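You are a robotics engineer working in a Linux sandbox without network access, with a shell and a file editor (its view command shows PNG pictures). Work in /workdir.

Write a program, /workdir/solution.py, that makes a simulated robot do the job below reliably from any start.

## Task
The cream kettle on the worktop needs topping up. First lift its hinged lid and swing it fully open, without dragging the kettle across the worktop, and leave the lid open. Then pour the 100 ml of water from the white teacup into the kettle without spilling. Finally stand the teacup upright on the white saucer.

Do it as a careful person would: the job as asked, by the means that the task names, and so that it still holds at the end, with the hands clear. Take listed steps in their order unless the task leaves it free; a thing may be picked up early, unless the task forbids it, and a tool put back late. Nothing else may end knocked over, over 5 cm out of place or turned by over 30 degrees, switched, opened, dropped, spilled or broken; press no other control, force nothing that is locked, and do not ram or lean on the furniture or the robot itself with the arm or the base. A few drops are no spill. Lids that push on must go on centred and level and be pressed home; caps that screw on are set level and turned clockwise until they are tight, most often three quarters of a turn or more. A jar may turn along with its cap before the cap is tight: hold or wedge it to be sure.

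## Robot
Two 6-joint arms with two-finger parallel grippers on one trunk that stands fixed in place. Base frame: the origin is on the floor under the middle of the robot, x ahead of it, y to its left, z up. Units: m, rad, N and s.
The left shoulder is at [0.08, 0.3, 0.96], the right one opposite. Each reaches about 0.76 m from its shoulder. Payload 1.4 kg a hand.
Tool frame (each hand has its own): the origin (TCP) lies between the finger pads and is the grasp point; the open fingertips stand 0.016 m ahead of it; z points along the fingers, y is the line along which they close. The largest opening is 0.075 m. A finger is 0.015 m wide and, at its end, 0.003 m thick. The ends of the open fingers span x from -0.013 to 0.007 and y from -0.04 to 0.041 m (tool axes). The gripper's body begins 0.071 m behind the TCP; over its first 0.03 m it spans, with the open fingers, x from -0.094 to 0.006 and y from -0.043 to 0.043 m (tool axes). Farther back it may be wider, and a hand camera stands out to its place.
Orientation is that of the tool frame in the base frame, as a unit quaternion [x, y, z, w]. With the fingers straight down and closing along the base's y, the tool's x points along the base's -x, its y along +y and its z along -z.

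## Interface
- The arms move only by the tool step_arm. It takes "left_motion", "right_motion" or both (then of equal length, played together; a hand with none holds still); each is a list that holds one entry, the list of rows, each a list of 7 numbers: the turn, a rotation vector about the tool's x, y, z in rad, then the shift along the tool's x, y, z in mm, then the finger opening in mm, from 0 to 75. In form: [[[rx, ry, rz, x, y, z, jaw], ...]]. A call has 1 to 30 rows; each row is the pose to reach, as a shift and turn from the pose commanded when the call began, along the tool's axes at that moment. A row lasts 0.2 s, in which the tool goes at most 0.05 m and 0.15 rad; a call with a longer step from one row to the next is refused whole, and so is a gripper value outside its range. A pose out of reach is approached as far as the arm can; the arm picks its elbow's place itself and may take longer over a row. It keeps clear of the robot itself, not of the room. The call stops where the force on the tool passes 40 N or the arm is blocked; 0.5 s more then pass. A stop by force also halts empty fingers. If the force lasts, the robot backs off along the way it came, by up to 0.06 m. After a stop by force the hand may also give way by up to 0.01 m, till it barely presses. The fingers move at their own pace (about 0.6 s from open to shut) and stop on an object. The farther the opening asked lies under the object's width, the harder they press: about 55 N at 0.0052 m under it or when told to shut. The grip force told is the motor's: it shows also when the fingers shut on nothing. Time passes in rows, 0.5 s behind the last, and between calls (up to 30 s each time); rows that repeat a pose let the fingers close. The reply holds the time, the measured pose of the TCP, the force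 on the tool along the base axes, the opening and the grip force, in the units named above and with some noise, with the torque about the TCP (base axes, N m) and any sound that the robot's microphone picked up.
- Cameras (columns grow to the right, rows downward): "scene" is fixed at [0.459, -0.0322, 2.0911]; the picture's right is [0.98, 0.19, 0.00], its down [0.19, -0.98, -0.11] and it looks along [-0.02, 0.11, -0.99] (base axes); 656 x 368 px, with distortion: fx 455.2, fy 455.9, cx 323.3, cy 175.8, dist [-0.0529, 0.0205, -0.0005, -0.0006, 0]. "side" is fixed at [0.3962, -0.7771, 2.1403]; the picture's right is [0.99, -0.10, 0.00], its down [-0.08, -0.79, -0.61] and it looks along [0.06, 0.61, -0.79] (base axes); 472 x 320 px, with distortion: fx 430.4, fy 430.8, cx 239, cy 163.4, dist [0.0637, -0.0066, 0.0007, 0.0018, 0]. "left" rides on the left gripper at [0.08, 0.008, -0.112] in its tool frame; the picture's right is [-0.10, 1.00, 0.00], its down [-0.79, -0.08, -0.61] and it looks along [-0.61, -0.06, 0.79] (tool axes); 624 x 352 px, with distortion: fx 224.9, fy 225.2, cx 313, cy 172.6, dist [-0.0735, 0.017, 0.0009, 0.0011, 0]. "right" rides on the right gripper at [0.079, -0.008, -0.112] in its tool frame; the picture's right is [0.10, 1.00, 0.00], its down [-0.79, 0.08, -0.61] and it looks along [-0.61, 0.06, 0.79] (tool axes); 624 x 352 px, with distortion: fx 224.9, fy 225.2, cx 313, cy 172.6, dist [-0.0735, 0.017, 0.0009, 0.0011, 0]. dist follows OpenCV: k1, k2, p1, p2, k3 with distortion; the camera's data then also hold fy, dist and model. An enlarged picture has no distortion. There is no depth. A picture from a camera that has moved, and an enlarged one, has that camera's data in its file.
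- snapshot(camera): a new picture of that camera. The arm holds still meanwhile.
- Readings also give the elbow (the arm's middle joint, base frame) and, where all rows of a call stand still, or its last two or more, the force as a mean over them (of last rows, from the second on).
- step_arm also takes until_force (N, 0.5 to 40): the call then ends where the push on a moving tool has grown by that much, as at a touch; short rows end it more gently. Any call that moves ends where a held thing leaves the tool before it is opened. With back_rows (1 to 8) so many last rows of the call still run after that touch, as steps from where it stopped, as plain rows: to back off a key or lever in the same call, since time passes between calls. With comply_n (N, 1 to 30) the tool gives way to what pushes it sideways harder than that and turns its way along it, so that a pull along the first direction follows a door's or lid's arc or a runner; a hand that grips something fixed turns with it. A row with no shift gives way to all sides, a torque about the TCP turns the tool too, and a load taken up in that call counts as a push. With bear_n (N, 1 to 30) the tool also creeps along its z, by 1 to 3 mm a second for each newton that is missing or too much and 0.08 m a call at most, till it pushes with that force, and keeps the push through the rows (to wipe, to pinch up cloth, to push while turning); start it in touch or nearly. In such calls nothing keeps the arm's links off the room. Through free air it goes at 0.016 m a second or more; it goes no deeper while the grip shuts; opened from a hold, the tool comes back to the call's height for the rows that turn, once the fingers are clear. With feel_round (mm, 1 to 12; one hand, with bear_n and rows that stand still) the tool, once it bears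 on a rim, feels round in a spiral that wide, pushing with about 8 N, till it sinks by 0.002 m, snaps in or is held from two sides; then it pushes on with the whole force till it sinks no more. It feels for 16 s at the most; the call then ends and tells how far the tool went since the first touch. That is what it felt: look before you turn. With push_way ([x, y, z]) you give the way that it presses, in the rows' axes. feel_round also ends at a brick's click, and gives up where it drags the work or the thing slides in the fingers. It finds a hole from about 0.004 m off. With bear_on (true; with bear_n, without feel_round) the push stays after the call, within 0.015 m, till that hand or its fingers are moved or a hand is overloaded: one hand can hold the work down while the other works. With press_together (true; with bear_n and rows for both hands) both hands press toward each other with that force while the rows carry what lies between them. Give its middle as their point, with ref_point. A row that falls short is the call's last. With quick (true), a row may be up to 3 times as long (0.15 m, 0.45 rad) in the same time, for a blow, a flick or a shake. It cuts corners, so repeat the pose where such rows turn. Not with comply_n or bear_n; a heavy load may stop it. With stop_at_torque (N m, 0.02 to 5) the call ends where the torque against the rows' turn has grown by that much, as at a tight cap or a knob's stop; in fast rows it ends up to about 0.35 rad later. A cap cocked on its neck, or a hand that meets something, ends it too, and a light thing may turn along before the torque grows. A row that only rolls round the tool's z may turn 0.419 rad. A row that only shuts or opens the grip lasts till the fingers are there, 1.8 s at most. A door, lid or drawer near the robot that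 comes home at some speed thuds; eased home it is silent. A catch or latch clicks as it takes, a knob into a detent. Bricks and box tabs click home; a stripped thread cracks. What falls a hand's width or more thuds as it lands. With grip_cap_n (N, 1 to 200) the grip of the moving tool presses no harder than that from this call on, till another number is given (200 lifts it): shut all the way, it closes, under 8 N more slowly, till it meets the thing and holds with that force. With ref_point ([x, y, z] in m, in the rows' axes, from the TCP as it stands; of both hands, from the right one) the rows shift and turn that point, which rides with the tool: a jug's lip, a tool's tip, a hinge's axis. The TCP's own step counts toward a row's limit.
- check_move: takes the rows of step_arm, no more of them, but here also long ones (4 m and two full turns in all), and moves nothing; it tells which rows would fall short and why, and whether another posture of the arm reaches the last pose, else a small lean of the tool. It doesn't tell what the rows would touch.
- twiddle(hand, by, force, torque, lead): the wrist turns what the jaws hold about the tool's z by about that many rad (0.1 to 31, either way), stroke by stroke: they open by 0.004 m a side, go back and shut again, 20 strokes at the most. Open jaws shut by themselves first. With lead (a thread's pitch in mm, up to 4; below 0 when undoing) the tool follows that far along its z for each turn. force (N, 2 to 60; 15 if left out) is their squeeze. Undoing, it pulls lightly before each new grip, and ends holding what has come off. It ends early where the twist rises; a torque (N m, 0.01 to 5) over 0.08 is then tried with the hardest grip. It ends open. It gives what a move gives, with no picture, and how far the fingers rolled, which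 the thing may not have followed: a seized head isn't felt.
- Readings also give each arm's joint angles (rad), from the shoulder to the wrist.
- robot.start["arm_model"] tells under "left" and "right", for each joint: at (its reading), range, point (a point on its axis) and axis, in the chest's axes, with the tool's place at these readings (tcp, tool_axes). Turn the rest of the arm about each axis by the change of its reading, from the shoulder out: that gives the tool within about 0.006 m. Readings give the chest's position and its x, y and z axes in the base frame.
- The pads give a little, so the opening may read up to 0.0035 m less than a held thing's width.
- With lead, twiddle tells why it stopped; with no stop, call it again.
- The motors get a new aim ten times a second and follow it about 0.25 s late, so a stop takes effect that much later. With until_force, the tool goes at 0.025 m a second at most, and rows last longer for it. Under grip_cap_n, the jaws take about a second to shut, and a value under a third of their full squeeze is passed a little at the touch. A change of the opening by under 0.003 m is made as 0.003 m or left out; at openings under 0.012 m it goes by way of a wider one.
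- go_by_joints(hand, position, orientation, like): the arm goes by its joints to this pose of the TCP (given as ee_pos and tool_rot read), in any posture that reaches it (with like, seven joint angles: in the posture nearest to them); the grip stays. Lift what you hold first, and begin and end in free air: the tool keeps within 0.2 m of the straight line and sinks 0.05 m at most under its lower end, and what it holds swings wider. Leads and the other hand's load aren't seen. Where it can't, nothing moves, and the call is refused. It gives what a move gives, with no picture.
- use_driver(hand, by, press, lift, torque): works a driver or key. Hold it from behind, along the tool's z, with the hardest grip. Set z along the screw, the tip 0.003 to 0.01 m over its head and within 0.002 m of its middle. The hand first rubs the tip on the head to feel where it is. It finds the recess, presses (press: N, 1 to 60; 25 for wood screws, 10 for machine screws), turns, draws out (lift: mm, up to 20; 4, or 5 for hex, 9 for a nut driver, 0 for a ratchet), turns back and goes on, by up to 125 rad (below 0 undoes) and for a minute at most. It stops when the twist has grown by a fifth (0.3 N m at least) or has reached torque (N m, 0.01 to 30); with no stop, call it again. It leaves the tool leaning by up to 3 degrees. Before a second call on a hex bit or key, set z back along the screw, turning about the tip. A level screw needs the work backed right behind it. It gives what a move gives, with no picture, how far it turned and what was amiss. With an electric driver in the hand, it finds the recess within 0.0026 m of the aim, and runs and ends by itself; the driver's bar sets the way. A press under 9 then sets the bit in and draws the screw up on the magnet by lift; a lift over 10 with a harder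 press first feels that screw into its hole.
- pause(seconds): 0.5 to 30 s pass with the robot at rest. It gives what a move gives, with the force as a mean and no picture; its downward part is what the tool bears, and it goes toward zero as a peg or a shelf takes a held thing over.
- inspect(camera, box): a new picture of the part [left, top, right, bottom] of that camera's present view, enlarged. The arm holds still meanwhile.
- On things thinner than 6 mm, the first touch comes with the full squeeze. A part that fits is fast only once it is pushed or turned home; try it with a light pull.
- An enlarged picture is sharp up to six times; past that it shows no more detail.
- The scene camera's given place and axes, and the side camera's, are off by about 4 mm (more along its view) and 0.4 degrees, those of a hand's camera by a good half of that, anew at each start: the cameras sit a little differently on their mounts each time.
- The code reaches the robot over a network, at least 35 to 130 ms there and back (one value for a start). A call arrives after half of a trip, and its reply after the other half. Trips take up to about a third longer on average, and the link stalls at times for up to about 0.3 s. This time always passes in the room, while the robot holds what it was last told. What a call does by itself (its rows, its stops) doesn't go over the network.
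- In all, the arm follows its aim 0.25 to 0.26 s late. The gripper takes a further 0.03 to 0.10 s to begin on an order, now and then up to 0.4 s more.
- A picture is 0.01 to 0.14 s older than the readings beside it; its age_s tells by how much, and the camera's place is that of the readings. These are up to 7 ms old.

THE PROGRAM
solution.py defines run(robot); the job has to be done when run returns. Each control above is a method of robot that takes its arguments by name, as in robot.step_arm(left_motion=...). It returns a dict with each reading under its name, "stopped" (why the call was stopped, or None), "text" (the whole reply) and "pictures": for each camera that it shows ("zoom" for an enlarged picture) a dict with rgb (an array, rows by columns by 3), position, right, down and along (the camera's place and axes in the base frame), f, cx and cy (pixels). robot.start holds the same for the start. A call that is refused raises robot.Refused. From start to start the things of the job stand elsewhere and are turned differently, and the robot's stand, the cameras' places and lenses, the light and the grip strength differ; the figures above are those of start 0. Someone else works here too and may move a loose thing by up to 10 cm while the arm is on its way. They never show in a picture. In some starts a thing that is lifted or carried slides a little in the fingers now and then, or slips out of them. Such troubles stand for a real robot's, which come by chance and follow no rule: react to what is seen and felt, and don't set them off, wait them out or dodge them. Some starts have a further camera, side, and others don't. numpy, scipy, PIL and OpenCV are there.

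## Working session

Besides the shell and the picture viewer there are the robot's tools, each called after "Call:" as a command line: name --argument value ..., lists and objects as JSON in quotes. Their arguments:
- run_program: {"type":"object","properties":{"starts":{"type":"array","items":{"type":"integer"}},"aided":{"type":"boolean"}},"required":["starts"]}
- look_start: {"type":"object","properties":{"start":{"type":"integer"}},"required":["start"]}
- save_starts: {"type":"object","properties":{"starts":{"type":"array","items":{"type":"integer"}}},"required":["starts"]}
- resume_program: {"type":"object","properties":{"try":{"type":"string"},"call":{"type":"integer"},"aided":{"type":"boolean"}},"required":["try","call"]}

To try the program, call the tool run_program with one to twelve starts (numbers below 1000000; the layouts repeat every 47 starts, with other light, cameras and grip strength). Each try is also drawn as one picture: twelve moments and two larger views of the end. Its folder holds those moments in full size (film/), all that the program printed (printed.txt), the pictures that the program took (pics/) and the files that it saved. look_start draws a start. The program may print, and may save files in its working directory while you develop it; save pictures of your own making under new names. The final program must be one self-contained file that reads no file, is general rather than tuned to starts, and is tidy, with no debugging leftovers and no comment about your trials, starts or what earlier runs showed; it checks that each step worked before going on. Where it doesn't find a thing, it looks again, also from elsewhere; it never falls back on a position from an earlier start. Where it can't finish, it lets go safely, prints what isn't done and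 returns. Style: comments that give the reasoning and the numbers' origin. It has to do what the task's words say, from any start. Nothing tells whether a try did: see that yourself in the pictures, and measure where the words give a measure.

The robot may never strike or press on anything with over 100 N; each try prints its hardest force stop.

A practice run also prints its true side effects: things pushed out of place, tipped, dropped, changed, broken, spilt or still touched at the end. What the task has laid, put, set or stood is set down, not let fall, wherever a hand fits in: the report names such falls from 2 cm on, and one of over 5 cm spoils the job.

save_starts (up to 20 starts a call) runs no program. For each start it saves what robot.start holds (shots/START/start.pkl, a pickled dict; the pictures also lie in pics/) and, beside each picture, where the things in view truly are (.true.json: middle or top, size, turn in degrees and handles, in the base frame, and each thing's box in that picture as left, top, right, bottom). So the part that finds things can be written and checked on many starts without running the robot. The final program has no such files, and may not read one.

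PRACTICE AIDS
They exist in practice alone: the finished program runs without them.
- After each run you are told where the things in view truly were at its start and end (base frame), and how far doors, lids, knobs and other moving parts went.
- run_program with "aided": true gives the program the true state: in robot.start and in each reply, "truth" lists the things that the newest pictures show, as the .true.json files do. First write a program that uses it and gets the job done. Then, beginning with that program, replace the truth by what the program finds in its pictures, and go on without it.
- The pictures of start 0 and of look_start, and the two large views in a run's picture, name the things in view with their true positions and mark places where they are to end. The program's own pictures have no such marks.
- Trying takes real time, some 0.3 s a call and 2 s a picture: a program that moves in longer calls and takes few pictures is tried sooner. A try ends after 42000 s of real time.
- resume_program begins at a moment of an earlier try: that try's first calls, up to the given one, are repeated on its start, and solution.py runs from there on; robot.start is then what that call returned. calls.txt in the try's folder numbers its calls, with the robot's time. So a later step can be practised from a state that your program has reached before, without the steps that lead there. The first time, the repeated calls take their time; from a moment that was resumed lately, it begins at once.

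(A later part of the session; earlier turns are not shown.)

```bash
cd /workdir && ls && wc -l src/*.py dev/*.py && cat src/a_geometry.py
```

```text
cal.py
dev
errm.py
lib.py
mk.sh
mont.py
ov.py
pics
runs
shape.py
shots
show.py
solution.py
src
start0
t_lid0.py
t_search.py
t_tmp.py
tab.py
tri.py
  177 src/a_geometry.py
  430 src/b_sight.py
  215 src/c_room.py
   94 src/e_rig.py
   38 dev/common.py
   17 dev/ex1.py
   44 dev/ex2.py
   41 dev/ex3.py
   20 dev/ex4.py
   34 dev/ex5.py
   37 dev/ex6.py
    8 dev/ex7.py
   16 dev/ex8.py
   59 dev/kin.py
   12 dev/tail.py
 1242 total
"""Top up the kettle from the teacup, then stand the teacup on the saucer.

The joint readings put the hands several degrees from where they really are, so one estimate
(class Sight) holds the places of the things together with the errors of joints and cameras, and
every picture improves it. The reach is short for this job, so each grip is chosen by trying many
against the arm's kinematics and a model of the room. Units: m, rad, N, in the base frame.
"""
import cv2
import numpy as np
from scipy.spatial.transform import Rotation

X, Y, Z = np.eye(3)
deg = np.radians


# ---------------------------------------------------------------------------- geometry

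def unit(v):
    v = np.asarray(v, float)
    return v / np.maximum(np.linalg.norm(v, axis=-1, keepdims=True), 1e-12)


def rot(axis, angle):
    """Rotation matrices about unit axes; both arguments broadcast."""
    axis, angle = np.asarray(axis, float), np.asarray(angle, float)[..., None, None]
    k = np.cross(np.eye(3), axis[..., None, :])
    return np.eye(3) + np.sin(angle) * k + (1 - np.cos(angle)) * (k @ k)


def from_vector(v):
    return rot(unit(v), np.linalg.norm(v, axis=-1))


def to_vector(R):
    return Rotation.from_matrix(R).as_rotvec()


def frame(R=np.eye(3), p=(0.0, 0.0, 0.0)):
    """4 x 4 poses from rotations and positions; both arguments broadcast."""
    R, p = np.asarray(R, float), np.asarray(p, float)
    T = np.zeros(np.broadcast_shapes(R.shape[:-2], p.shape[:-1]) + (4, 4))
    T[..., :3, :3], T[..., :3, 3], T[..., 3, 3] = R, p, 1.0
    return T


def shift(v):
    return frame(p=v)


def inverse(T):
    R = np.swapaxes(T[..., :3, :3], -1, -2)
    return frame(R, -(R @ T[..., :3, 3:])[..., 0])


def carry(T, points):
    """Points (n, 3) taken through poses (..., 4, 4)."""
    return points @ np.swapaxes(T[..., :3, :3], -1, -2) + T[..., None, :3, 3]


def small_pose(six):
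    return frame(from_vector(six[3:]), six[:3])


def heading(angle):
    angle = np.asarray(angle, float)
    return np.stack([np.cos(angle), np.sin(angle), np.zeros_like(angle)], -1)


def aim(azimuth, tilt, roll):
    """Tool axes whose fingers lean by tilt from straight down toward azimuth."""
    return rot(Z, azimuth) @ rot(Y, np.pi - np.asarray(tilt)) @ rot(Z, roll)


def grid(*axes):
    return [a.ravel() for a in np.meshgrid(*axes, indexing="ij")]


# ---------------------------------------------------------------------------- the arms
# Lengths, the forearm's bend and the joint ranges are those of robot.start["arm_model"], without
# its third joint, which doesn't move. The right arm is the left one mirrored.

SIDE = {"left": 1.0, "right": -1.0}
ARM_FOOT = np.array([0.06, 0.3, 0.96])
SHOULDER_OUT, UPPER_ARM, FOREARM, WRIST_LINK, FOREARM_BEND = 0.02, 0.264, 0.2522, 0.0741, 0.2402
WRIST_TO_TCP = np.array([0.044, 0.0, 0.1663])
JOINT_LOW = np.array([-2.583, -1.536, 0.035, -1.536, 0.035, -2.059])
JOINT_HIGH = np.array([3.019, 2.059, 3.054, 1.536, 3.107, 2.059])
LEAST_ELBOW = 0.25      # a straighter elbow gains under 4 mm of reach and tracks badly
JAW_OPEN = 0.075


def forward(hand, q):
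    """Tool pose, the points shoulder / elbow / first and second wrist joint, and the latter's axis."""
    q, s = np.asarray(q, float), SIDE[hand]
    swing = rot(Z, -s * q[..., 0])
    out = swing[..., 0]

    def link(length, pitch):
        return length * (np.sin(pitch)[..., None] * out + np.cos(pitch)[..., None] * Z)

    pitch = q[..., 1] + q[..., 2] + q[..., 3]
    shoulder = ARM_FOOT * [1, s, 1] + SHOULDER_OUT * out
    elbow = shoulder + link(UPPER_ARM, q[..., 1])
    wrist1 = elbow + link(FOREARM, q[..., 1] + q[..., 2] - FOREARM_BEND)
    wrist2 = wrist1 + link(WRIST_LINK, pitch)
    R = swing @ rot(Y, pitch) @ rot(X, -s * (q[..., 4] - np.pi / 2)) @ rot(Z, -s * q[..., 5])
    return (frame(R, wrist2 + R @ WRIST_TO_TCP), np.stack([shoulder, elbow, wrist1, wrist2], -2),
            link(1.0, pitch - np.pi / 2))


def solve(hand, T):
    """Joint angles for tool poses (elbow up), and how far (rad) they keep from the arm's limits."""
    s, R = SIDE[hand], T[..., :3, :3]
    wrist = T[..., :3, 3] - R @ WRIST_TO_TCP - ARM_FOOT * [1, s, 1]
    azimuth = np.arctan2(wrist[..., 1], wrist[..., 0])
    M = rot(Z, -azimuth) @ R
    pitch = (np.arctan2(M[..., 0, 2], M[..., 2, 2]) + 0.8) % (2 * np.pi) - 0.8
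    out = np.hypot(wrist[..., 0], wrist[..., 1]) - SHOULDER_OUT - WRIST_LINK * np.sin(pitch)
    up = wrist[..., 2] - WRIST_LINK * np.cos(pitch)
    cosine = (out ** 2 + up ** 2 - UPPER_ARM ** 2 - FOREARM ** 2) / (2 * UPPER_ARM * FOREARM)
    bend = np.arccos(np.clip(cosine, -1, 1))
    lift = np.arctan2(out, up) - np.arctan2(FOREARM * np.sin(bend), UPPER_ARM + FOREARM * np.cos(bend))
    elbow = bend + FOREARM_BEND
    q = np.stack([-s * azimuth, lift, elbow, pitch - lift - elbow,
                  np.pi / 2 + s * np.arcsin(np.clip(M[..., 1, 2], -1, 1)),
                  -s * np.arctan2(M[..., 1, 0], M[..., 1, 1])], -1)
    room = np.minimum(q - JOINT_LOW, JOINT_HIGH - q).min(-1)
    return q, np.minimum(room, bend - LEAST_ELBOW - np.maximum(cosine - 1, 0))


# ---------------------------------------------------------------------------- the things
# Sizes were measured in enlarged pictures, to about 1 mm. Each thing's own frame stands on its
# axis at its foot, with x toward its handle.

WORKTOP = 0.91
KETTLE_FOOT_R, KETTLE_FOOT, KETTLE_TOP_R, KETTLE_TOP = 0.078, 0.0134, 0.059, 0.196
KETTLE_HANDLE = np.array([[0.063, 0, 0.177], [0.096, 0, 0.180], [0.113, 0, 0.173], [0.121, 0, 0.159],
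                          [0.127, 0, 0.072], [0.1235, 0, 0.0575], [0.112, 0, 0.046], [0.081, 0, 0.036]])
KETTLE_HANDLE_R = 0.0113
SPOUT_TIP = np.array([-0.082, 0.0, 0.197])
SWITCH_YAW = deg(-60)
SWITCH = 0.1125 * heading(SWITCH_YAW) + 0.021 * Z
HINGE = np.array([0.058, 0.0, 0.199])
LID_R, LID_FRONT = 0.059, -0.042        # the lid is round, but cut straight at the spout
LID_PROFILE = [(0.058, 0.1955), (LID_R, 0.1994), (0.052, 0.2024), (0.04, 0.2045), (0.022, 0.2063), (0.0, 0.207)]
LID_OPEN = deg(82)
KNOB, KNOB_R, KNOB_HALF = np.array([-0.015, 0.0, 0.221]), 0.0117, 0.0043
CUP_R, CUP_TOP, CUP_WALL = 0.0427, 0.062, 0.003
CUP_PROFILE = [(0.022, 0.0), (0.0277, 0.010), (0.0344, 0.019), (0.0392, 0.029), (0.0412, 0.043), (CUP_R, CUP_TOP)]
CUP_HANDLE = np.array([[0.044, 0, 0.053], [0.055, 0, 0.055], [0.064, 0, 0.046], [0.063, 0, 0.034],
                       [0.054, 0, 0.026], [0.035, 0, 0.018]])
CUP_HANDLE_R, CUP_HANDLE_HALF_WIDTH = 0.0035, 0.0056
SAUCER_R, SAUCER_TOP, WELL_R, WELL_FLOOR = 0.0747, 0.0185, 0.032, 0.009


def standing(x, y, yaw=0.0):
    return frame(rot(Z, yaw), [x, y, WORKTOP])


def lid_swing(angle):
    """Pose of the lid in the kettle's frame (identity when shut)."""
    return shift(HINGE) @ frame(rot(Y, angle)) @ shift(-HINGE)


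def turned(profile, n=48, centre=(0.0, 0.0, 0.0)):
    """Points of a solid of revolution with these (radius, height) pairs."""
    ring = heading(np.arange(n) * 2 * np.pi / n)
    return np.concatenate([r * ring + z * Z for r, z in profile]) + centre


def rod(a, b, radii):
    ball = turned([(np.cos(e), np.sin(e)) for e in deg([-90, -60, -30, 0, 30, 60, 90])], 12) * radii
    return np.concatenate([a + ball, b + ball])


def block(xs, ys, zs):
    return np.stack(grid(xs, ys, zs), -1)
```

```bash
cd /workdir && cat src/e_rig.py && cat mk.sh dev/common.py dev/tail.py dev/ex7.py dev/ex8.py
```

```text
# ---------------------------------------------------------------------------- the robot

class Setback(Exception):
    """A step didn't work; the message says why."""


class Rig:
    """The robot's calls, in terms of joint paths, true poses and pictures."""

    def __init__(self, robot):
        self.robot, self.reading, self.sight = robot, robot.start, Sight()
        self.jaw = {hand: JAW_OPEN for hand in SIDE}
        self.fixed_cameras = [c for c in ("scene", "side") if c in robot.start["pictures"]]

    def joints(self, hand):
        return np.delete(np.array(self.reading[hand + "_joint angles"], float), 2)

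    def tool(self, hand):
        return self.sight.arm(hand, self.joints(hand))[0]

    def width(self, hand):
        return self.reading[hand + "_width"]

    def note(self, reply):
        if "left_joint angles" in reply and "right_joint angles" in reply:
            self.reading = reply
        return reply

    def wrap(self, camera, data):
        return Picture(camera, data, {h: self.joints(h) for h in SIDE}, {h: self.width(h) for h in SIDE})

    def snapshot(self, camera):
        return self.wrap(camera, self.note(self.robot.snapshot(camera=camera))["pictures"][camera])

    def close_up(self, camera, point, radius):
        """A fixed camera's enlarged picture of a ball round point; None if that's out of its view."""
        whole = self.wrap(camera, self.robot.start["pictures"][camera])
        uv, depth = whole.pixels(self.sight.camera(whole), np.asarray(point)[None])
        half = radius * whole.focal[0] / depth[0]
        if not whole.inside(uv[0], 0):
            return None
        box = np.r_[np.maximum(uv[0] - half, 0), np.minimum(uv[0] + half, whole.size)]
        reply = self.note(self.robot.inspect(camera=camera, box=[int(round(v)) for v in box]))
        return self.wrap(camera, reply["pictures"]["zoom"])

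    def send(self, hand, poses, origin, **options):
        """Rows count from the last command, so taking them from the measured pose (origin) keeps
        whatever lead the command needs against sag and friction."""
        steps = inverse(origin) @ poses
        rows = np.c_[to_vector(steps[:, :3, :3]), 1000 * steps[:, :3, 3], np.full(len(steps), 1000 * self.jaw[hand])]
        return self.note(self.robot.step_arm(**{hand + "_motion": [rows.tolist()]}, **options))["stopped"]

    def follow(self, hand, path, speed=0.2, spin=0.6, **options):
        """Run along a joint path from where the arm is, easing in and out. Gives why it stopped, if so."""
        path = np.r_[self.joints(hand)[None], np.atleast_2d(path)]
        poses = forward(hand, path)[0]
        distance, angle = gap(poses[:-1], poses[1:])
        clock = np.r_[0, np.cumsum(np.maximum(distance / speed, angle / spin) + 1e-6)]
        # Rows last 0.2 s; the pace rises over the first three of a call and falls over its last three.
        calls = int(clock[-1] / 0.2 / 26) + 1
        count = int(np.ceil(clock[-1] / calls / 0.2)) + 3
        pace = np.minimum(np.minimum(np.arange(1, count + 1), np.arange(count, 0, -1)), 4.0)
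        origin = poses[0]
        for call in range(calls):
            times = (call + np.cumsum(pace) / pace.sum()) * clock[-1] / calls
            rows = forward(hand, np.stack([np.interp(times, clock, joint) for joint in path.T], -1))[0]
            stopped = self.send(hand, rows, origin, **options)
            if stopped:
                return stopped
            origin = rows[-1]
        return None

    def glide(self, hand, poses, **how):
        """Follow true tool poses, or go straight to a single one."""
        if poses.ndim == 2:
            poses = between(self.tool(hand), poses, 12)[1:]
        q, space = self.sight.readings_for(hand, poses)
        if space.min() < -0.15:
            raise Setback("the %s arm can't reach that far" % hand)
        return self.follow(hand, q, **how)

    def settle(self, hand, pose, within=0.0015, tries=3):
        """Friction leaves the tool some millimetres short; ask for the rest until it is there."""
        for _ in range(tries):
            distance, angle = gap(self.tool(hand), pose)
            if distance < within and angle < deg(1.5):
                break
            self.glide(hand, pose, speed=0.05)

    def set_jaw(self, hand, jaw, force=200, rows=5):
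        self.jaw[hand] = jaw
        self.send(hand, np.tile(np.eye(4), (rows, 1, 1)), np.eye(4), grip_cap_n=force)
cat src/[a-y]_*.py dev/tail.py dev/common.py dev/$1.py | sed 's/to_bars(points, self.other) - 0.075/to_bars(points, self.other) - 0.02/' > solution.py && python -c "import solution"
KQ=np.array([80,80,80,10,10,10.])
def jac(h,q):
    T0=forward(h,q)[0]; T1=forward(h,q+1e-6*np.eye(6))[0]
    return np.c_[T1[:,:3,3]-T0[:3,3],to_vector(T1[:,:3,:3]@T0[:3,:3].T)].T/1e-6
class Ex:
    def __init__(s,robot):
        np.set_printoptions(precision=3,suppress=True,linewidth=150); s.robot=robot; s.G=Rig(robot); s.S=s.G.sight
    def look(s,P,things):
        m,c,sup=s.S.fit(P,things); s.S.mean,s.S.cov=m,c
    def begin(s):
        G,S=s.G,s.S
        for h in SIDE:
            park=solve(h,frame(aim(0.9*SIDE[h],0.8,0),[0.25,0.55*SIDE[h],1.12]))[0]
            if G.tool(h)[2,3]<1: G.glide(h,shift([-.02,0,.1])@G.tool(h))
            G.follow(h,np.linspace(G.joints(h),park,20))
        P=G.snapshot('scene')
        for th in PARTS: S.put(th,S.search(P,th,(0.33,-0.58),(0.84,0.56),full=th=='cup')[0][1],six(.01,0,0,.1))
        s.look(G.close_up('scene',S.pose('kettle')[:3,3]+.1*Z,.16),['kettle'])
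        s.edge=min(S.pose(t)[0,3] for t in PARTS)-0.05
    def room(s,h): return Room(s.S,h,s.edge,s.G.joints('left' if h=='right' else 'right'))
    def go(s,h,T):
        q,sp=s.S.readings_for(h,T); assert sp>0,sp; s.G.follow(h,free_route(s.room(h),s.G.joints(h),q,s.G.jaw[h]))
    def cal(s,h):
        k=SIDE[h]; K=s.S.pose('kettle')[:3,3]
        for T in (frame(aim(-0.5*k,0.8,-0.6*k),[K[0]-.16,K[1]+.1*k,1.2]),frame(aim(-0.5*k,0.6,0),[K[0]-.2,K[1]+.22*k,1.12])):
            s.go(h,T); s.look(s.G.snapshot(h),['kettle','cup','saucer'])
    def reach(s,h,g,jaw,way=None):
        G,S=s.G,s.S; G.set_jaw(h,jaw); way=-g[:3,2] if way is None else way
        s.go(h,S.pose('kettle')@shift(.06*way)@g); s.look(G.snapshot(h),['kettle'])
        G.glide(h,S.pose('kettle')@shift(.025*way)@g,speed=.06); s.look(G.snapshot(h),['kettle'])
        G.glide(h,S.pose('kettle')@g,speed=.04); G.settle(h,S.pose('kettle')@g); G.snapshot(h)
    def tr(s,tag,h):
        G=s.G; r=G.reading; G.note(s.robot.snapshot(camera='scene')); T={t['name']:t for t in G.reading['truth']}; L=T.get('kettle lid',{'now':-99,'pivot':0})
        print(tag,'lid',L['now'],L['pivot'],T['kettle']['tilt'],T['kettle']['yaw'],'w',G.width(h),r.get(h+'_mean force') or r[h+'_contact_force'],r[h+'_ft_torque'],r[h+'_ee_pos'],'p%.2f r%.2f'%(G.joints(h)[1:4].sum(),G.joints(h)[5]),(r['stopped'] or '')[28:55],[l for l in r['text'].split('\n') if not l.startswith(('left','right','chest','stop','time'))] or ''); return L['now']
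    def lead(s,h,w,n=6,**o):
        q=s.G.joints(h); T=forward(h,q)[0]; new=forward(h,q+jac(h,q).T@w/KQ)[0]
        return s.G.send(h,between(T,new,n+1)[1:],T,**o)
    def keep(s): pickle.dump((s.S.mean,s.S.cov,s.S.base,s.edge,s.G.jaw),open('state.pkl','wb'))


import pickle
LOG=[]
_wrap=Rig.wrap
def _w(self,camera,data):
    P=_wrap(self,camera,data)
    if not any(data is d for d in self.robot.start['pictures'].values()):
        LOG.append(dict(cam=camera,pic=data,tag='',truth=self.reading.get('truth'),read={k:v for k,v in self.reading.items() if k not in('pictures','truth','text','arm_model')})); P.entry=LOG[-1]
    return P
Rig.wrap=_w
def save(): pickle.dump(LOG,open('log.pkl','wb'))
def run(robot):
  try:
    E=Ex(robot); G,S=E.G,E.S; E.begin(); E.cal('left'); E.cal('right')
    E.reach('left',frame(aim(deg(-15),deg(68),0),[-0.054,0.002,0.205])@shift([-0.006,0,-0.016]),0.0,Z)
    print(G.glide('left',shift([0,0,-.035])@G.tool('left'),speed=.02)); E.tr('down','left'); print(inverse(S.pose('kettle'))@G.tool('left')@[0.006,0,0.016,1]); G.snapshot('left')
    E.reach('right',frame(aim(deg(85),deg(85),0),KNOB)@shift([0.0,0,-0.003]),0.045)
    G.set_jaw('right',0,200,6); E.tr('grip','right'); G.close_up('scene',S.pose('kettle')[:3,3]+.2*Z,.12); G.close_up('side',S.pose('kettle')[:3,3]+.2*Z,.12); E.keep()
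  finally: save()
def run(robot):
  try:
    E=Ex(robot); G=E.G; G.jaw={'left':0.0,'right':0.0}
    print(E.lead('left',np.r_[-6*Z,0,0,0])); E.tr('press','left'); h='right'
    K=standing(0.535,0.001,deg(-21)); T0=G.tool(h); K=shift(T0[:3,3]-carry(K,KNOB[None])[0])@K; g=inverse(K)@T0
    for k,d in enumerate([0.03]+[0.012]*3):
        T=G.tool(h); G.send(h,np.array([shift([0,0,d*min(1,(j+1)/3)])@T for j in range(3)]),T)
    a=E.tr(k,h); cmd=shift([0,0,.066])@T0
    for k in range(12):
        b=deg(6*k); step=K@lid_swing(b+deg(6))@inverse(lid_swing(b))@inverse(K); p0,p1=(carry(K@lid_swing(c),KNOB[None])[0] for c in (b,b+deg(6)))
        new=frame(step[:3,:3]@cmd[:3,:3],cmd[:3,3]+p1-p0)
        st=G.send(h,between(cmd,new,4)[1:],cmd); cmd=G.tool(h) if st else new
        a=E.tr((k,np.round(1000*(cmd[:3,3]-G.tool(h)[:3,3])).tolist()),h)
        if a>45 or G.width(h)<0.01: break
    G.set_jaw(h,0.045); E.tr('let go',h); G.note(robot.pause(seconds=4)); E.tr('p',h)
  finally: save()
```

```bash
cd /workdir && cat src/b_sight.py
```

```text
# ---------------------------------------------------------------------------- seeing
# A thing is drawn as convex parts: (frame it rides on, tone, points). Its outline in a picture is
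# where the tone changes, and a fit moves that outline onto the picture's edges. PLAIN parts (the
# shiny spout) and HIDDEN ones (the robot) only cover what lies behind them.

DARK, CREAM, WHITE, PLAIN, HIDDEN = 1, 2, 3, 4, 5


def model_parts():
    """For each thing, its round parts and those that tell how it is turned."""
    dome = turned(LID_PROFILE)
    cut = dome[:, 0] < LID_FRONT
    dome[cut, 2] = np.minimum(dome[cut, 2], 0.2005)
    dome[cut, 0] = LID_FRONT
    head = turned([(0.009, -KNOB_HALF), (KNOB_R, -0.002), (KNOB_R, 0.002), (0.009, KNOB_HALF)], 24, KNOB)
    stem = turned([(0.005, -0.014), (0.005, -KNOB_HALF)], 12, KNOB)
    paddle = block((-0.0127, 0.0127), (-0.0127, 0.0127), (-0.002, 0.002)) @ rot(Z, -SWITCH_YAW) + SWITCH
    spout = np.array([SPOUT_TIP, [LID_FRONT, 0.04, KETTLE_TOP], [LID_FRONT, -0.04, KETTLE_TOP], [-0.06, 0, 0.17]])
    body = turned([(0.0776, KETTLE_FOOT), (0.0771, 0.03), (0.0687, 0.11), (KETTLE_TOP_R, KETTLE_TOP)])
    foot = turned([(KETTLE_FOOT_R - 0.0004, 0.0), (KETTLE_FOOT_R, KETTLE_FOOT)])
    saucer = turned([(0.04, 0.0), (SAUCER_R, SAUCER_TOP - 0.0015), (SAUCER_R, SAUCER_TOP - 0.0005)], 64)
    cup_bar = [CUP_HANDLE_R, CUP_HANDLE_HALF_WIDTH, CUP_HANDLE_R]
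    round_parts = {"kettle": [("kettle", DARK, foot), ("kettle", CREAM, body), ("lid", DARK, dome)],
                   "cup": [("cup", WHITE, turned(CUP_PROFILE))],
                   "saucer": [("saucer", WHITE, saucer)]}
    others = {"kettle": [("kettle", PLAIN, spout), ("kettle", DARK, paddle), ("lid", DARK, head), ("lid", DARK, stem)]
              + [("kettle", DARK, rod(a, b, KETTLE_HANDLE_R)) for a, b in zip(KETTLE_HANDLE, KETTLE_HANDLE[1:])],
              "cup": [("cup", WHITE, rod(a, b, cup_bar)) for a, b in zip(CUP_HANDLE, CUP_HANDLE[1:])],
              "saucer": []}
    return round_parts, {thing: round_parts[thing] + others[thing] for thing in others}


ROUND_PARTS, PARTS = model_parts()


def gripper_parts(jaw):
    """The gripper's convex parts in its tool frame, as measured in pictures."""
    parts = [block((-0.094, 0.006), (-0.043, 0.043), (-0.085, -0.062)),
             rod(np.array([-0.044, 0, -0.1]), np.array([-0.044, 0, -0.17]), 0.03)]
    for s in (1, -1):
        finger = np.concatenate([block((-0.009, 0.007), (0.0, 0.003), (0.017,)),
                                 block((-0.094, 0.007), (0.0, 0.026), (-0.05, -0.066))])
        parts.append((finger + [0, jaw / 2, 0]) * [1, s, 1])
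    return parts


class Picture:
    """One picture with its camera's data and the readings of that moment."""

    def __init__(self, camera, data, joints, jaws):
        self.camera, self.joints, self.jaws = camera, joints, jaws
        self.pose = frame(np.array([data["right"], data["down"], data["along"]]).T, data["position"])
        self.focal = np.array([data["f"], data.get("fy", data["f"])])
        self.centre = np.array([data["cx"], data["cy"]])
        self.dist = np.asarray(data.get("dist", np.zeros(5)), float)
        self.lab = cv2.cvtColor(np.asarray(data["rgb"], np.float32) / 255, cv2.COLOR_RGB2Lab)
        self.size = np.array(self.lab.shape[1::-1])
        # Worktop and walls fill most of any view, and the dark parts have under half their lightness.
        light = cv2.GaussianBlur(self.lab[..., 0], (0, 0), 0.8)
        self.paleness = np.clip((light / np.percentile(light, 80) - 0.5) / 0.2, 0, 1)[..., None]
        self.slopes = {}

    def pixels(self, pose, points):
        """Where points appear with the camera at pose (OpenCV's lens model), and their depth."""
        local = (points - pose[:3, 3]) @ pose[:3, :3]
        xy = local[..., :2] / np.maximum(local[..., 2:], 0.01)
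        x, y = xy[..., 0], xy[..., 1]
        k1, k2, p1, p2, k3 = self.dist
        r2 = np.minimum(x * x + y * y, 4.0)     # the polynomial holds only within the field of view
        gain = 1 + r2 * (k1 + r2 * (k2 + r2 * k3))
        bent = np.stack([x * gain + 2 * p1 * x * y + p2 * (r2 + 2 * x * x),
                         y * gain + 2 * p2 * x * y + p1 * (r2 + 2 * y * y)], -1)
        return bent * self.focal + self.centre, local[..., 2]

    def inside(self, uv, border=3):
        return ((uv >= border) & (uv <= self.size - 1 - border)).all(-1)

    def at(self, image, uv):
        """An image's values at uv, interpolated."""
        flat = uv.reshape(-1, 2).astype(np.float32)
        count = len(flat)
        flat = np.resize(flat, (count // 1024 + 1, 1024, 2))    # remap takes maps of limited width
        values = cv2.remap(image, flat, None, cv2.INTER_LINEAR, borderMode=cv2.BORDER_REPLICATE)
        return values.reshape(-1, image.shape[2])[:count].reshape(uv.shape[:-1] + image.shape[2:])

    def slope(self, blur):
        """Gradients of lightness and of yellowness, in units of the picture's own grain."""
        if blur not in self.slopes:
            layers = []
            for channel, least in ((0, 0.12), (2, 0.1)):
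                smooth = cv2.GaussianBlur(self.lab[..., channel], (0, 0), blur)
                pair = np.stack(np.gradient(smooth)[::-1], -1)
                layers.append(pair / max(2 * np.percentile(np.abs(pair), 40), least / blur))
            self.slopes[blur] = np.concatenate(layers, -1).astype(np.float32)
        return self.slopes[blur]

    def edge(self, uv, normal, tone, blur):
        """Strength of the edge that a part of this tone would make at uv, less what runs across it."""
        g = self.at(self.slope(blur), uv)
        light = g[..., 0] * normal[..., 0] + g[..., 1] * normal[..., 1]
        yellow = g[..., 2] * normal[..., 0] + g[..., 3] * normal[..., 1]
        across = np.abs(g[..., 0] * normal[..., 1] - g[..., 1] * normal[..., 0])
        strength = np.where(tone == DARK, (light - across) / 4,
                            np.where(tone == CREAM, -yellow, np.abs(light) - 2 * across))
        return np.maximum(strength, 0)

    def shade_fits(self, uv, normal, tone, blur):
        """From 0 to 1: whether it is as dark or as pale just inside the outline as the tone asks."""
        pale = self.at(self.paleness, uv - (1 + blur) * normal)[..., 0]
        return np.where(tone == DARK, 1 - 0.8 * pale, 0.2 + 0.8 * pale)

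    def agreement(self, uv, normal, tone, blur):
        """From 0 to 1 for each outline point; capped, so that one hard edge can't outvote the rest."""
        strength = self.edge(uv, normal, tone, blur)
        return strength / (strength + 2.0) * self.shade_fits(uv, normal, tone, blur) * self.inside(uv)


class Outline:
    """The visible outline of some parts: the frame each point rides on, its place there, its look."""

    def __init__(self, picture, camera, frames, parts, hidden=(), spacing=4.0):
        layers = [(name, tone, points, carry(frames[name], points)) for name, tone, points in parts]
        layers += [("", HIDDEN, None, points) for points in hidden]
        eye = camera[:3, 3]

        def distance(layer):
            # Parts stacked on one axis hide each other in the order of their height from the eye.
            points = layer[3]
            level = np.clip(eye[2], points[:, 2].min(), points[:, 2].max())
            return np.linalg.norm(np.r_[points[:, :2].mean(0), level] - eye)

        layers.sort(key=distance, reverse=True)
        labels = np.full(picture.size[::-1], -1, np.int16)
        drawn = []
        for index, (name, tone, points, world) in enumerate(layers):
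            uv, depth = picture.pixels(camera, world)
            ahead = depth > 0.015
            if ahead.sum() < 3 or (tone != HIDDEN and not ahead.all()):
                continue
            uv = np.clip(uv[ahead], -2000, 2000)
            hull = cv2.convexHull(uv.astype(np.float32), returnPoints=False)[:, 0]
            cv2.fillConvexPoly(labels, np.round(uv[hull] * 8).astype(np.int32), index, shift=3)
            if tone >= PLAIN:
                cv2.polylines(labels, [np.round(uv[hull]).astype(np.int32)], True, index, 4)
                continue
            ends = np.r_[hull, hull[0]]
            run = np.r_[0, np.cumsum(np.linalg.norm(np.diff(uv[ends], axis=0), axis=1))]
            steps = np.arange(0, run[-1], max(spacing, run[-1] / 150))
            local = np.stack([np.interp(steps, run, points[ends, k]) for k in range(3)], -1)
            way = unit(np.diff(uv[ends], axis=0))[np.searchsorted(run, steps, "right") - 1]
            drawn.append((index, name, tone, local, np.stack([way[:, 1], -way[:, 0]], -1)))

        self.labels, self.size = labels, picture.size
        self.tones = np.array([layer[1] for layer in layers] + [0])
        self.owners = np.array([layer[0] for layer in layers] + [""])
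        columns = [(np.zeros(0, "U6"), np.zeros(0, int), np.zeros((0, 3)), np.zeros((0, 2)))]
        for index, name, tone, local, normal in drawn:
            uv = picture.pixels(camera, carry(frames[name], local))[0]
            within, beyond = self.label(uv - 1.5 * normal), self.label(uv + 2 * normal)
            behind = self.tones[beyond]
            shows = picture.inside(uv) & (within == index) & (behind < PLAIN)
            shows &= (behind != tone) | ((tone == WHITE) & (self.owners[beyond] != name))
            shows &= behind != DARK
            count = shows.sum()
            columns.append((np.full(count, name), np.full(count, tone), local[shows], normal[shows]))
        self.rides, self.tone, self.local, self.normal = (np.concatenate(c) for c in zip(*columns))

    def label(self, uv):
        spot = np.clip(np.round(uv).astype(int), 0, self.size - 1)
        return self.labels[spot[..., 1], spot[..., 0]]

    def of(self, thing):
        return (self.rides == thing) | ((self.rides == "lid") & (thing == "kettle"))

    def points(self, frames):
        world = np.empty_like(self.local)
        for name in set(self.rides):
            mine = self.rides == name
            world[mine] = carry(frames[name], self.local[mine])
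        return world


def six(across, up, lean, turn):
    """Spreads of a pose: level shift, upward shift, lean and turn about the upright."""
    return np.array([across, across, up, lean, lean, turn])


class Sight:
    """An iterated Kalman filter over the things' poses and the errors of the arms and cameras."""

    # Constant joint offsets, a shift at the arm's foot and one at the tool, and the elbow's sag
    # explain the hands' true poses to about 2 mm and 0.35 degrees; "play" stands for the rest and
    # fades as the arm moves on. The cameras' spreads are those that the robot's description gives.
    PLAY = deg([0.15, 0.15, 0.2, 0.3, 0.3, 0.3])
    ARM_SPREADS = {"joints": deg([0.8, 1.0, 2.2, 3.5, 2.2, 3.0]), "foot": np.full(3, 0.012),
                   "tool": np.full(3, 0.004), "sag": deg([1.0]), "play": PLAY,
                   "mount": six(0.0015, 0.002, deg(0.25), deg(0.25))}
    FIXED_CAMERA = six(0.004, 0.007, deg(0.4), deg(0.4))

    def __init__(self):
        spreads = {thing: np.full(6, 1e-4) for thing in PARTS}
        spreads["lid"] = np.array([1e-3])
        spreads.update({camera: self.FIXED_CAMERA for camera in ("scene", "side")})
        spreads.update({(hand, k): v for hand in SIDE for k, v in self.ARM_SPREADS.items()})
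        ends = np.cumsum([len(v) for v in spreads.values()])
        self.slot = {k: np.arange(e - len(v), e) for (k, v), e in zip(spreads.items(), ends)}
        self.mean = np.zeros(ends[-1])
        self.cov = np.diag(np.concatenate(list(spreads.values())) ** 2)
        self.base = {}          # the pose from which each known thing's six numbers count
        self.holder = None      # the hand whose tool frame carries the cup's base pose
        self.seen_at = {}
        self.random = np.random.default_rng(0)

    # ---- what is known

    def reset(self, key, spread, value=0.0):
        i = self.slot[key]
        self.cov[i, :] = self.cov[:, i] = 0.0
        self.cov[i, i], self.mean[i] = np.square(spread), value

    def loosen(self, key, spread):
        i = self.slot[key]
        self.cov[i, i] += np.square(spread)

    def put(self, thing, pose, spread, holder=None):
        self.base[thing] = pose
        self.reset(thing, np.maximum(spread, 1e-4))
        if thing == "cup":
            self.holder = holder

    def spread(self, key):
        return np.sqrt(self.cov.diagonal()[self.slot[key]])

    @property
    def lid(self):
        return float(self.mean[self.slot["lid"]][0])

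    def pose(self, thing, x=None):
        """A thing's pose in the base frame; for a held cup, in the holder's tool frame."""
        return self.base[thing] @ small_pose((self.mean if x is None else x)[self.slot[thing]])

    def offsets(self, hand, q, x):
        # The sag goes with the forearm's lever about the elbow.
        error = x[self.slot[hand, "joints"]] + x[self.slot[hand, "play"]] + np.zeros_like(q)
        error[..., 2] += x[self.slot[hand, "sag"]][0] * np.sin(q[..., 1] + q[..., 2] - FOREARM_BEND)
        return error

    def arm(self, hand, q, x=None):
        """Like forward(), but where the arm truly is at these joint readings."""
        x = self.mean if x is None else x
        tool, joints, axis = forward(hand, q + self.offsets(hand, q, x))
        foot = x[self.slot[hand, "foot"]]
        return shift(foot) @ tool @ shift(x[self.slot[hand, "tool"]]), joints + foot, axis

    def readings_for(self, hand, T):
        """Like solve(), but the joint readings at which the tool truly has these poses."""
        x = self.mean
        q = solve(hand, shift(-x[self.slot[hand, "foot"]]) @ T @ shift(-x[self.slot[hand, "tool"]]))
        readings = q[0] - self.offsets(hand, q[0], x)
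        room = np.minimum(readings - JOINT_LOW, JOINT_HIGH - readings).min(-1)
        return readings, np.minimum(np.minimum(room, q[1]), readings[..., 2] - FOREARM_BEND - LEAST_ELBOW)

    def frames(self, joints, x=None):
        x = self.mean if x is None else x
        frames = {thing: self.pose(thing, x) for thing in self.base}
        if "kettle" in frames:
            frames["lid"] = frames["kettle"] @ lid_swing(x[self.slot["lid"]][0])
        if self.holder:
            frames["cup"] = self.arm(self.holder, joints[self.holder], x)[0] @ frames["cup"]
        return frames

    def camera(self, picture, x=None):
        x, name = self.mean if x is None else x, picture.camera
        if name not in SIDE:
            return picture.pose @ small_pose(x[self.slot[name]])
        q = picture.joints[name]
        mount = inverse(forward(name, q)[0]) @ picture.pose @ small_pose(x[self.slot[name, "mount"]])
        return self.arm(name, q, x)[0] @ mount

    def robot_parts(self, picture):
        parts = []
        for hand in SIDE:
            tool, joints, _ = self.arm(hand, picture.joints[hand])
            parts += [carry(tool, part) for part in gripper_parts(picture.jaws[hand])]
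            if hand != picture.camera:
                parts += [rod(a, b, 0.045) for a, b in zip(joints, joints[1:])]
        return parts

    # ---- fitting

    def fade_play(self, picture):
        for hand in SIDE:
            q, i = picture.joints[hand], self.slot[hand, "play"]
            kept = np.exp(-np.linalg.norm(q - self.seen_at.get(hand, q)) / 0.8)
            self.mean[i] *= kept
            self.cov[i, :] *= kept
            self.cov[:, i] *= kept
            self.cov[i, i] += (1 - kept ** 2) * self.PLAY ** 2
            self.seen_at[hand] = q

    def fit(self, picture, things):
        """Fit these things to a picture. Gives the new mean and covariance, and for each thing the
        share of its visible outline that lies on edges, with that outline's length in pixels."""
        self.fade_play(picture)
        keys = list(things) + ["lid"] * ("kettle" in things)
        keys += [picture.camera] if picture.camera not in SIDE else []
        for hand in sorted({picture.camera, self.holder if "cup" in things else None} & set(SIDE)):
            keys += [(hand, k) for k in self.ARM_SPREADS]
        active = np.concatenate([self.slot[k] for k in keys])
        prior = self.cov[np.ix_(active, active)]
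        stiffness = np.linalg.inv(prior)
        gain = self.cov[:, active] @ stiffness
        hidden = self.robot_parts(picture)
        parts = [p for thing in things for p in PARTS[thing]]
        parts += [(n, PLAIN, p) for thing in self.base if thing not in things for n, _, p in PARTS[thing]]

        def linearise(change, spacing):
            x = self.mean + gain @ change
            outline = Outline(picture, self.camera(picture, x), self.frames(picture.joints, x), parts, hidden, spacing)

            def where(x):
                return picture.pixels(self.camera(picture, x), outline.points(self.frames(picture.joints, x)))

            uv, depth = where(x)
            slopes = [(where(x + 1e-5 * (np.arange(len(x)) == i))[0] - uv) / 1e-5 for i in active]
            return outline, uv, picture.focal[0] / np.maximum(depth, 0.02) / 1000, np.stack(slopes, -1)

        # Coarse to fine: random draws from what is still possible, scored on blurred edges.
        change, cloud, nothing = np.zeros(len(active)), prior, (self.mean, self.cov, {t: (0.0, 0) for t in things})
        for blur, draws in ((4.0, 4000), (2.5, 2000), (1.5, 1000), (1.0, 600)):
            outline, uv, _, J = linearise(change, 6.0)
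            if len(uv) < 10:
                return nothing
            tried = self.random.standard_normal((draws, len(active))) @ np.linalg.cholesky(cloud).T
            tried[0] = 0.0
            moved = uv + (tried @ J.reshape(-1, len(active)).T).reshape(draws, -1, 2)
            cost = (((change + tried) @ stiffness) * (change + tried)).sum(1)
            score = picture.agreement(moved, outline.normal, outline.tone, blur).sum(1)
            along = np.einsum("pi,pij->pj", outline.normal, J)
            pinned = np.linalg.inv(stiffness + 2 * along.T @ along / len(uv) / blur ** 2)
            # Only the part of the best draw that shows in the picture is kept; the rest is chance.
            shows = along.T @ along
            change = np.linalg.solve(stiffness + shows, shows @ (change + tried[np.argmax(score - 0.1 * cost)]))
            cloud = (pinned + pinned.T) / 2

        # Then Gauss-Newton on the nearest edge along each point's normal. A point is good to half
        # a pixel or half a millimetre, and the errors of neighbouring points go together.
        for reach in (4.0, 3.0, 2.0, 2.0):
            outline, uv, per_mm, J = linearise(change, 4.0)
            if len(uv) < 10:
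                return nothing
            noise = np.maximum(0.6, 0.5 * per_mm)
            offsets = noise[:, None] * np.linspace(-1.5, 1.5, 25) * reach
            normal, tone = outline.normal[:, None], outline.tone[:, None]
            strength = picture.edge(uv[:, None] + offsets[..., None] * normal, normal, tone, 0.8)
            peak = strength.argmax(1)
            miss = offsets[np.arange(len(uv)), peak]
            found = (peak > 0) & (peak < 24) & (strength.max(1) > 1.5)
            found &= picture.shade_fits(uv, outline.normal, outline.tone, 1.0) > 0.3
            along = np.einsum("pi,pij->pj", outline.normal, J)
            step = np.zeros(len(active))
            for _ in range(4):
                weight = found / (1 + ((miss - along @ step) / noise) ** 2) / noise ** 2 / 6
                information = stiffness + along.T @ (weight[:, None] * along)
                step = np.linalg.solve(information, along.T @ (weight * miss) - stiffness @ change)
            change = change + step
        found &= np.abs(miss - along @ step) < 2 * noise
        cov = self.cov - gain @ (prior - np.linalg.inv(information)) @ gain.T
        support = {t: (found[outline.of(t)].sum() / max(outline.of(t).sum(), 1), 4 * outline.of(t).sum())
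                   for t in things}
        self.last = (outline, found)
        return self.mean + gain @ change, (cov + cov.T) / 2, support

    # ---- searching

    def water(self, picture, places):
        """How much greener (Lab units) than its rim the inside of a cup at these places looks:
        3 to 6 with water in it, about 0 without. It needs a view from well above."""
        camera = self.camera(picture)
        inside, rim = (picture.at(picture.lab, picture.pixels(camera, places[:, None] + turned([ring], 12))[0])
                       for ring in ((0.012, 0.045), (CUP_R, CUP_TOP)))
        return np.median(rim[..., 1], 1) - np.median(inside[..., 1], 1)

    def search(self, picture, thing, low, high, count=3, full=False):
        """The likeliest poses of a standing thing between two corners, best first, with scores."""
        camera, frames = self.camera(picture), self.frames(picture.joints)
        hidden = self.robot_parts(picture)
        hidden += [carry(frames[n], p) for other in self.base if other != thing and other != "saucer"
                   for n, _, p in PARTS[other]]

        def scores(x, y, yaw, parts, shifts, blur):
            own = {thing: standing(x, y, yaw), "lid": standing(x, y, yaw) @ lid_swing(self.lid)}
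            outline = Outline(picture, camera, own, parts, (), 4.0)
            if len(outline.local) < 10:
                return np.zeros(len(shifts))
            pick = np.linspace(0, len(outline.local) - 1, min(len(outline.local), 200)).astype(int)
            uv = picture.pixels(camera, outline.points(own)[pick] + shifts[:, None])[0]
            seen = picture.inside(uv) & (cover.label(uv) < 0)
            votes = picture.agreement(uv, outline.normal[pick], outline.tone[pick], blur) * seen
            # What is hidden neither counts for a place nor fully against it.
            share = votes.sum(1) / (0.5 * seen.sum(1) + 0.5 * len(pick))
            if full and picture.camera not in SIDE:
                share *= np.clip(self.water(picture, shifts + [x, y, WORKTOP]) / 2.0, 0.4, 1.0)
            return share

        cover = Outline(picture, camera, {}, [], hidden)
        middle = np.r_[(np.asarray(low) + high) / 2, WORKTOP]
        per_m = picture.focal[0] / np.linalg.norm(middle - camera[:3, 3])
        pace, tile = 0.003, 0.12
        blur = float(np.clip(np.round(per_m * pace * 0.6, 1), 1.0, 3.0))
        round_parts = [p for p in ROUND_PARTS[thing] if p[0] != "lid" or self.lid < deg(10)]
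        shifts = block(*[np.arange(-tile / 2, tile / 2, pace)] * 2, (0.0,))
        spots, marks = [], []
        for x, y in zip(*grid(*(np.arange(a + tile / 2, b + tile / 2, tile) for a, b in zip(low, high)))):
            spots.append(shifts[:, :2] + [x, y])
            marks.append(scores(x, y, 0.0, round_parts, shifts, blur))
        spots, marks = np.concatenate(spots), np.concatenate(marks)
        marks[(spots > high).any(1)] = 0.0
        results = []
        near = block(*[np.arange(-0.006, 0.0061, 0.0015)] * 2, (0.0,))
        yaws = deg(np.arange(0, 360, 6)) if len(PARTS[thing]) > 1 else [0.0]
        for _ in range(count):
            spot = spots[marks.argmax()]
            marks[np.linalg.norm(spots - spot, axis=1) < 0.025] = 0.0
            table = np.array([scores(*spot, yaw, PARTS[thing], near, blur) for yaw in yaws])
            i, j = np.unravel_index(table.argmax(), table.shape)
            results.append((table[i, j], standing(*(spot + near[j, :2]), yaws[i])))
        return sorted(results, key=lambda result: -result[0])
```

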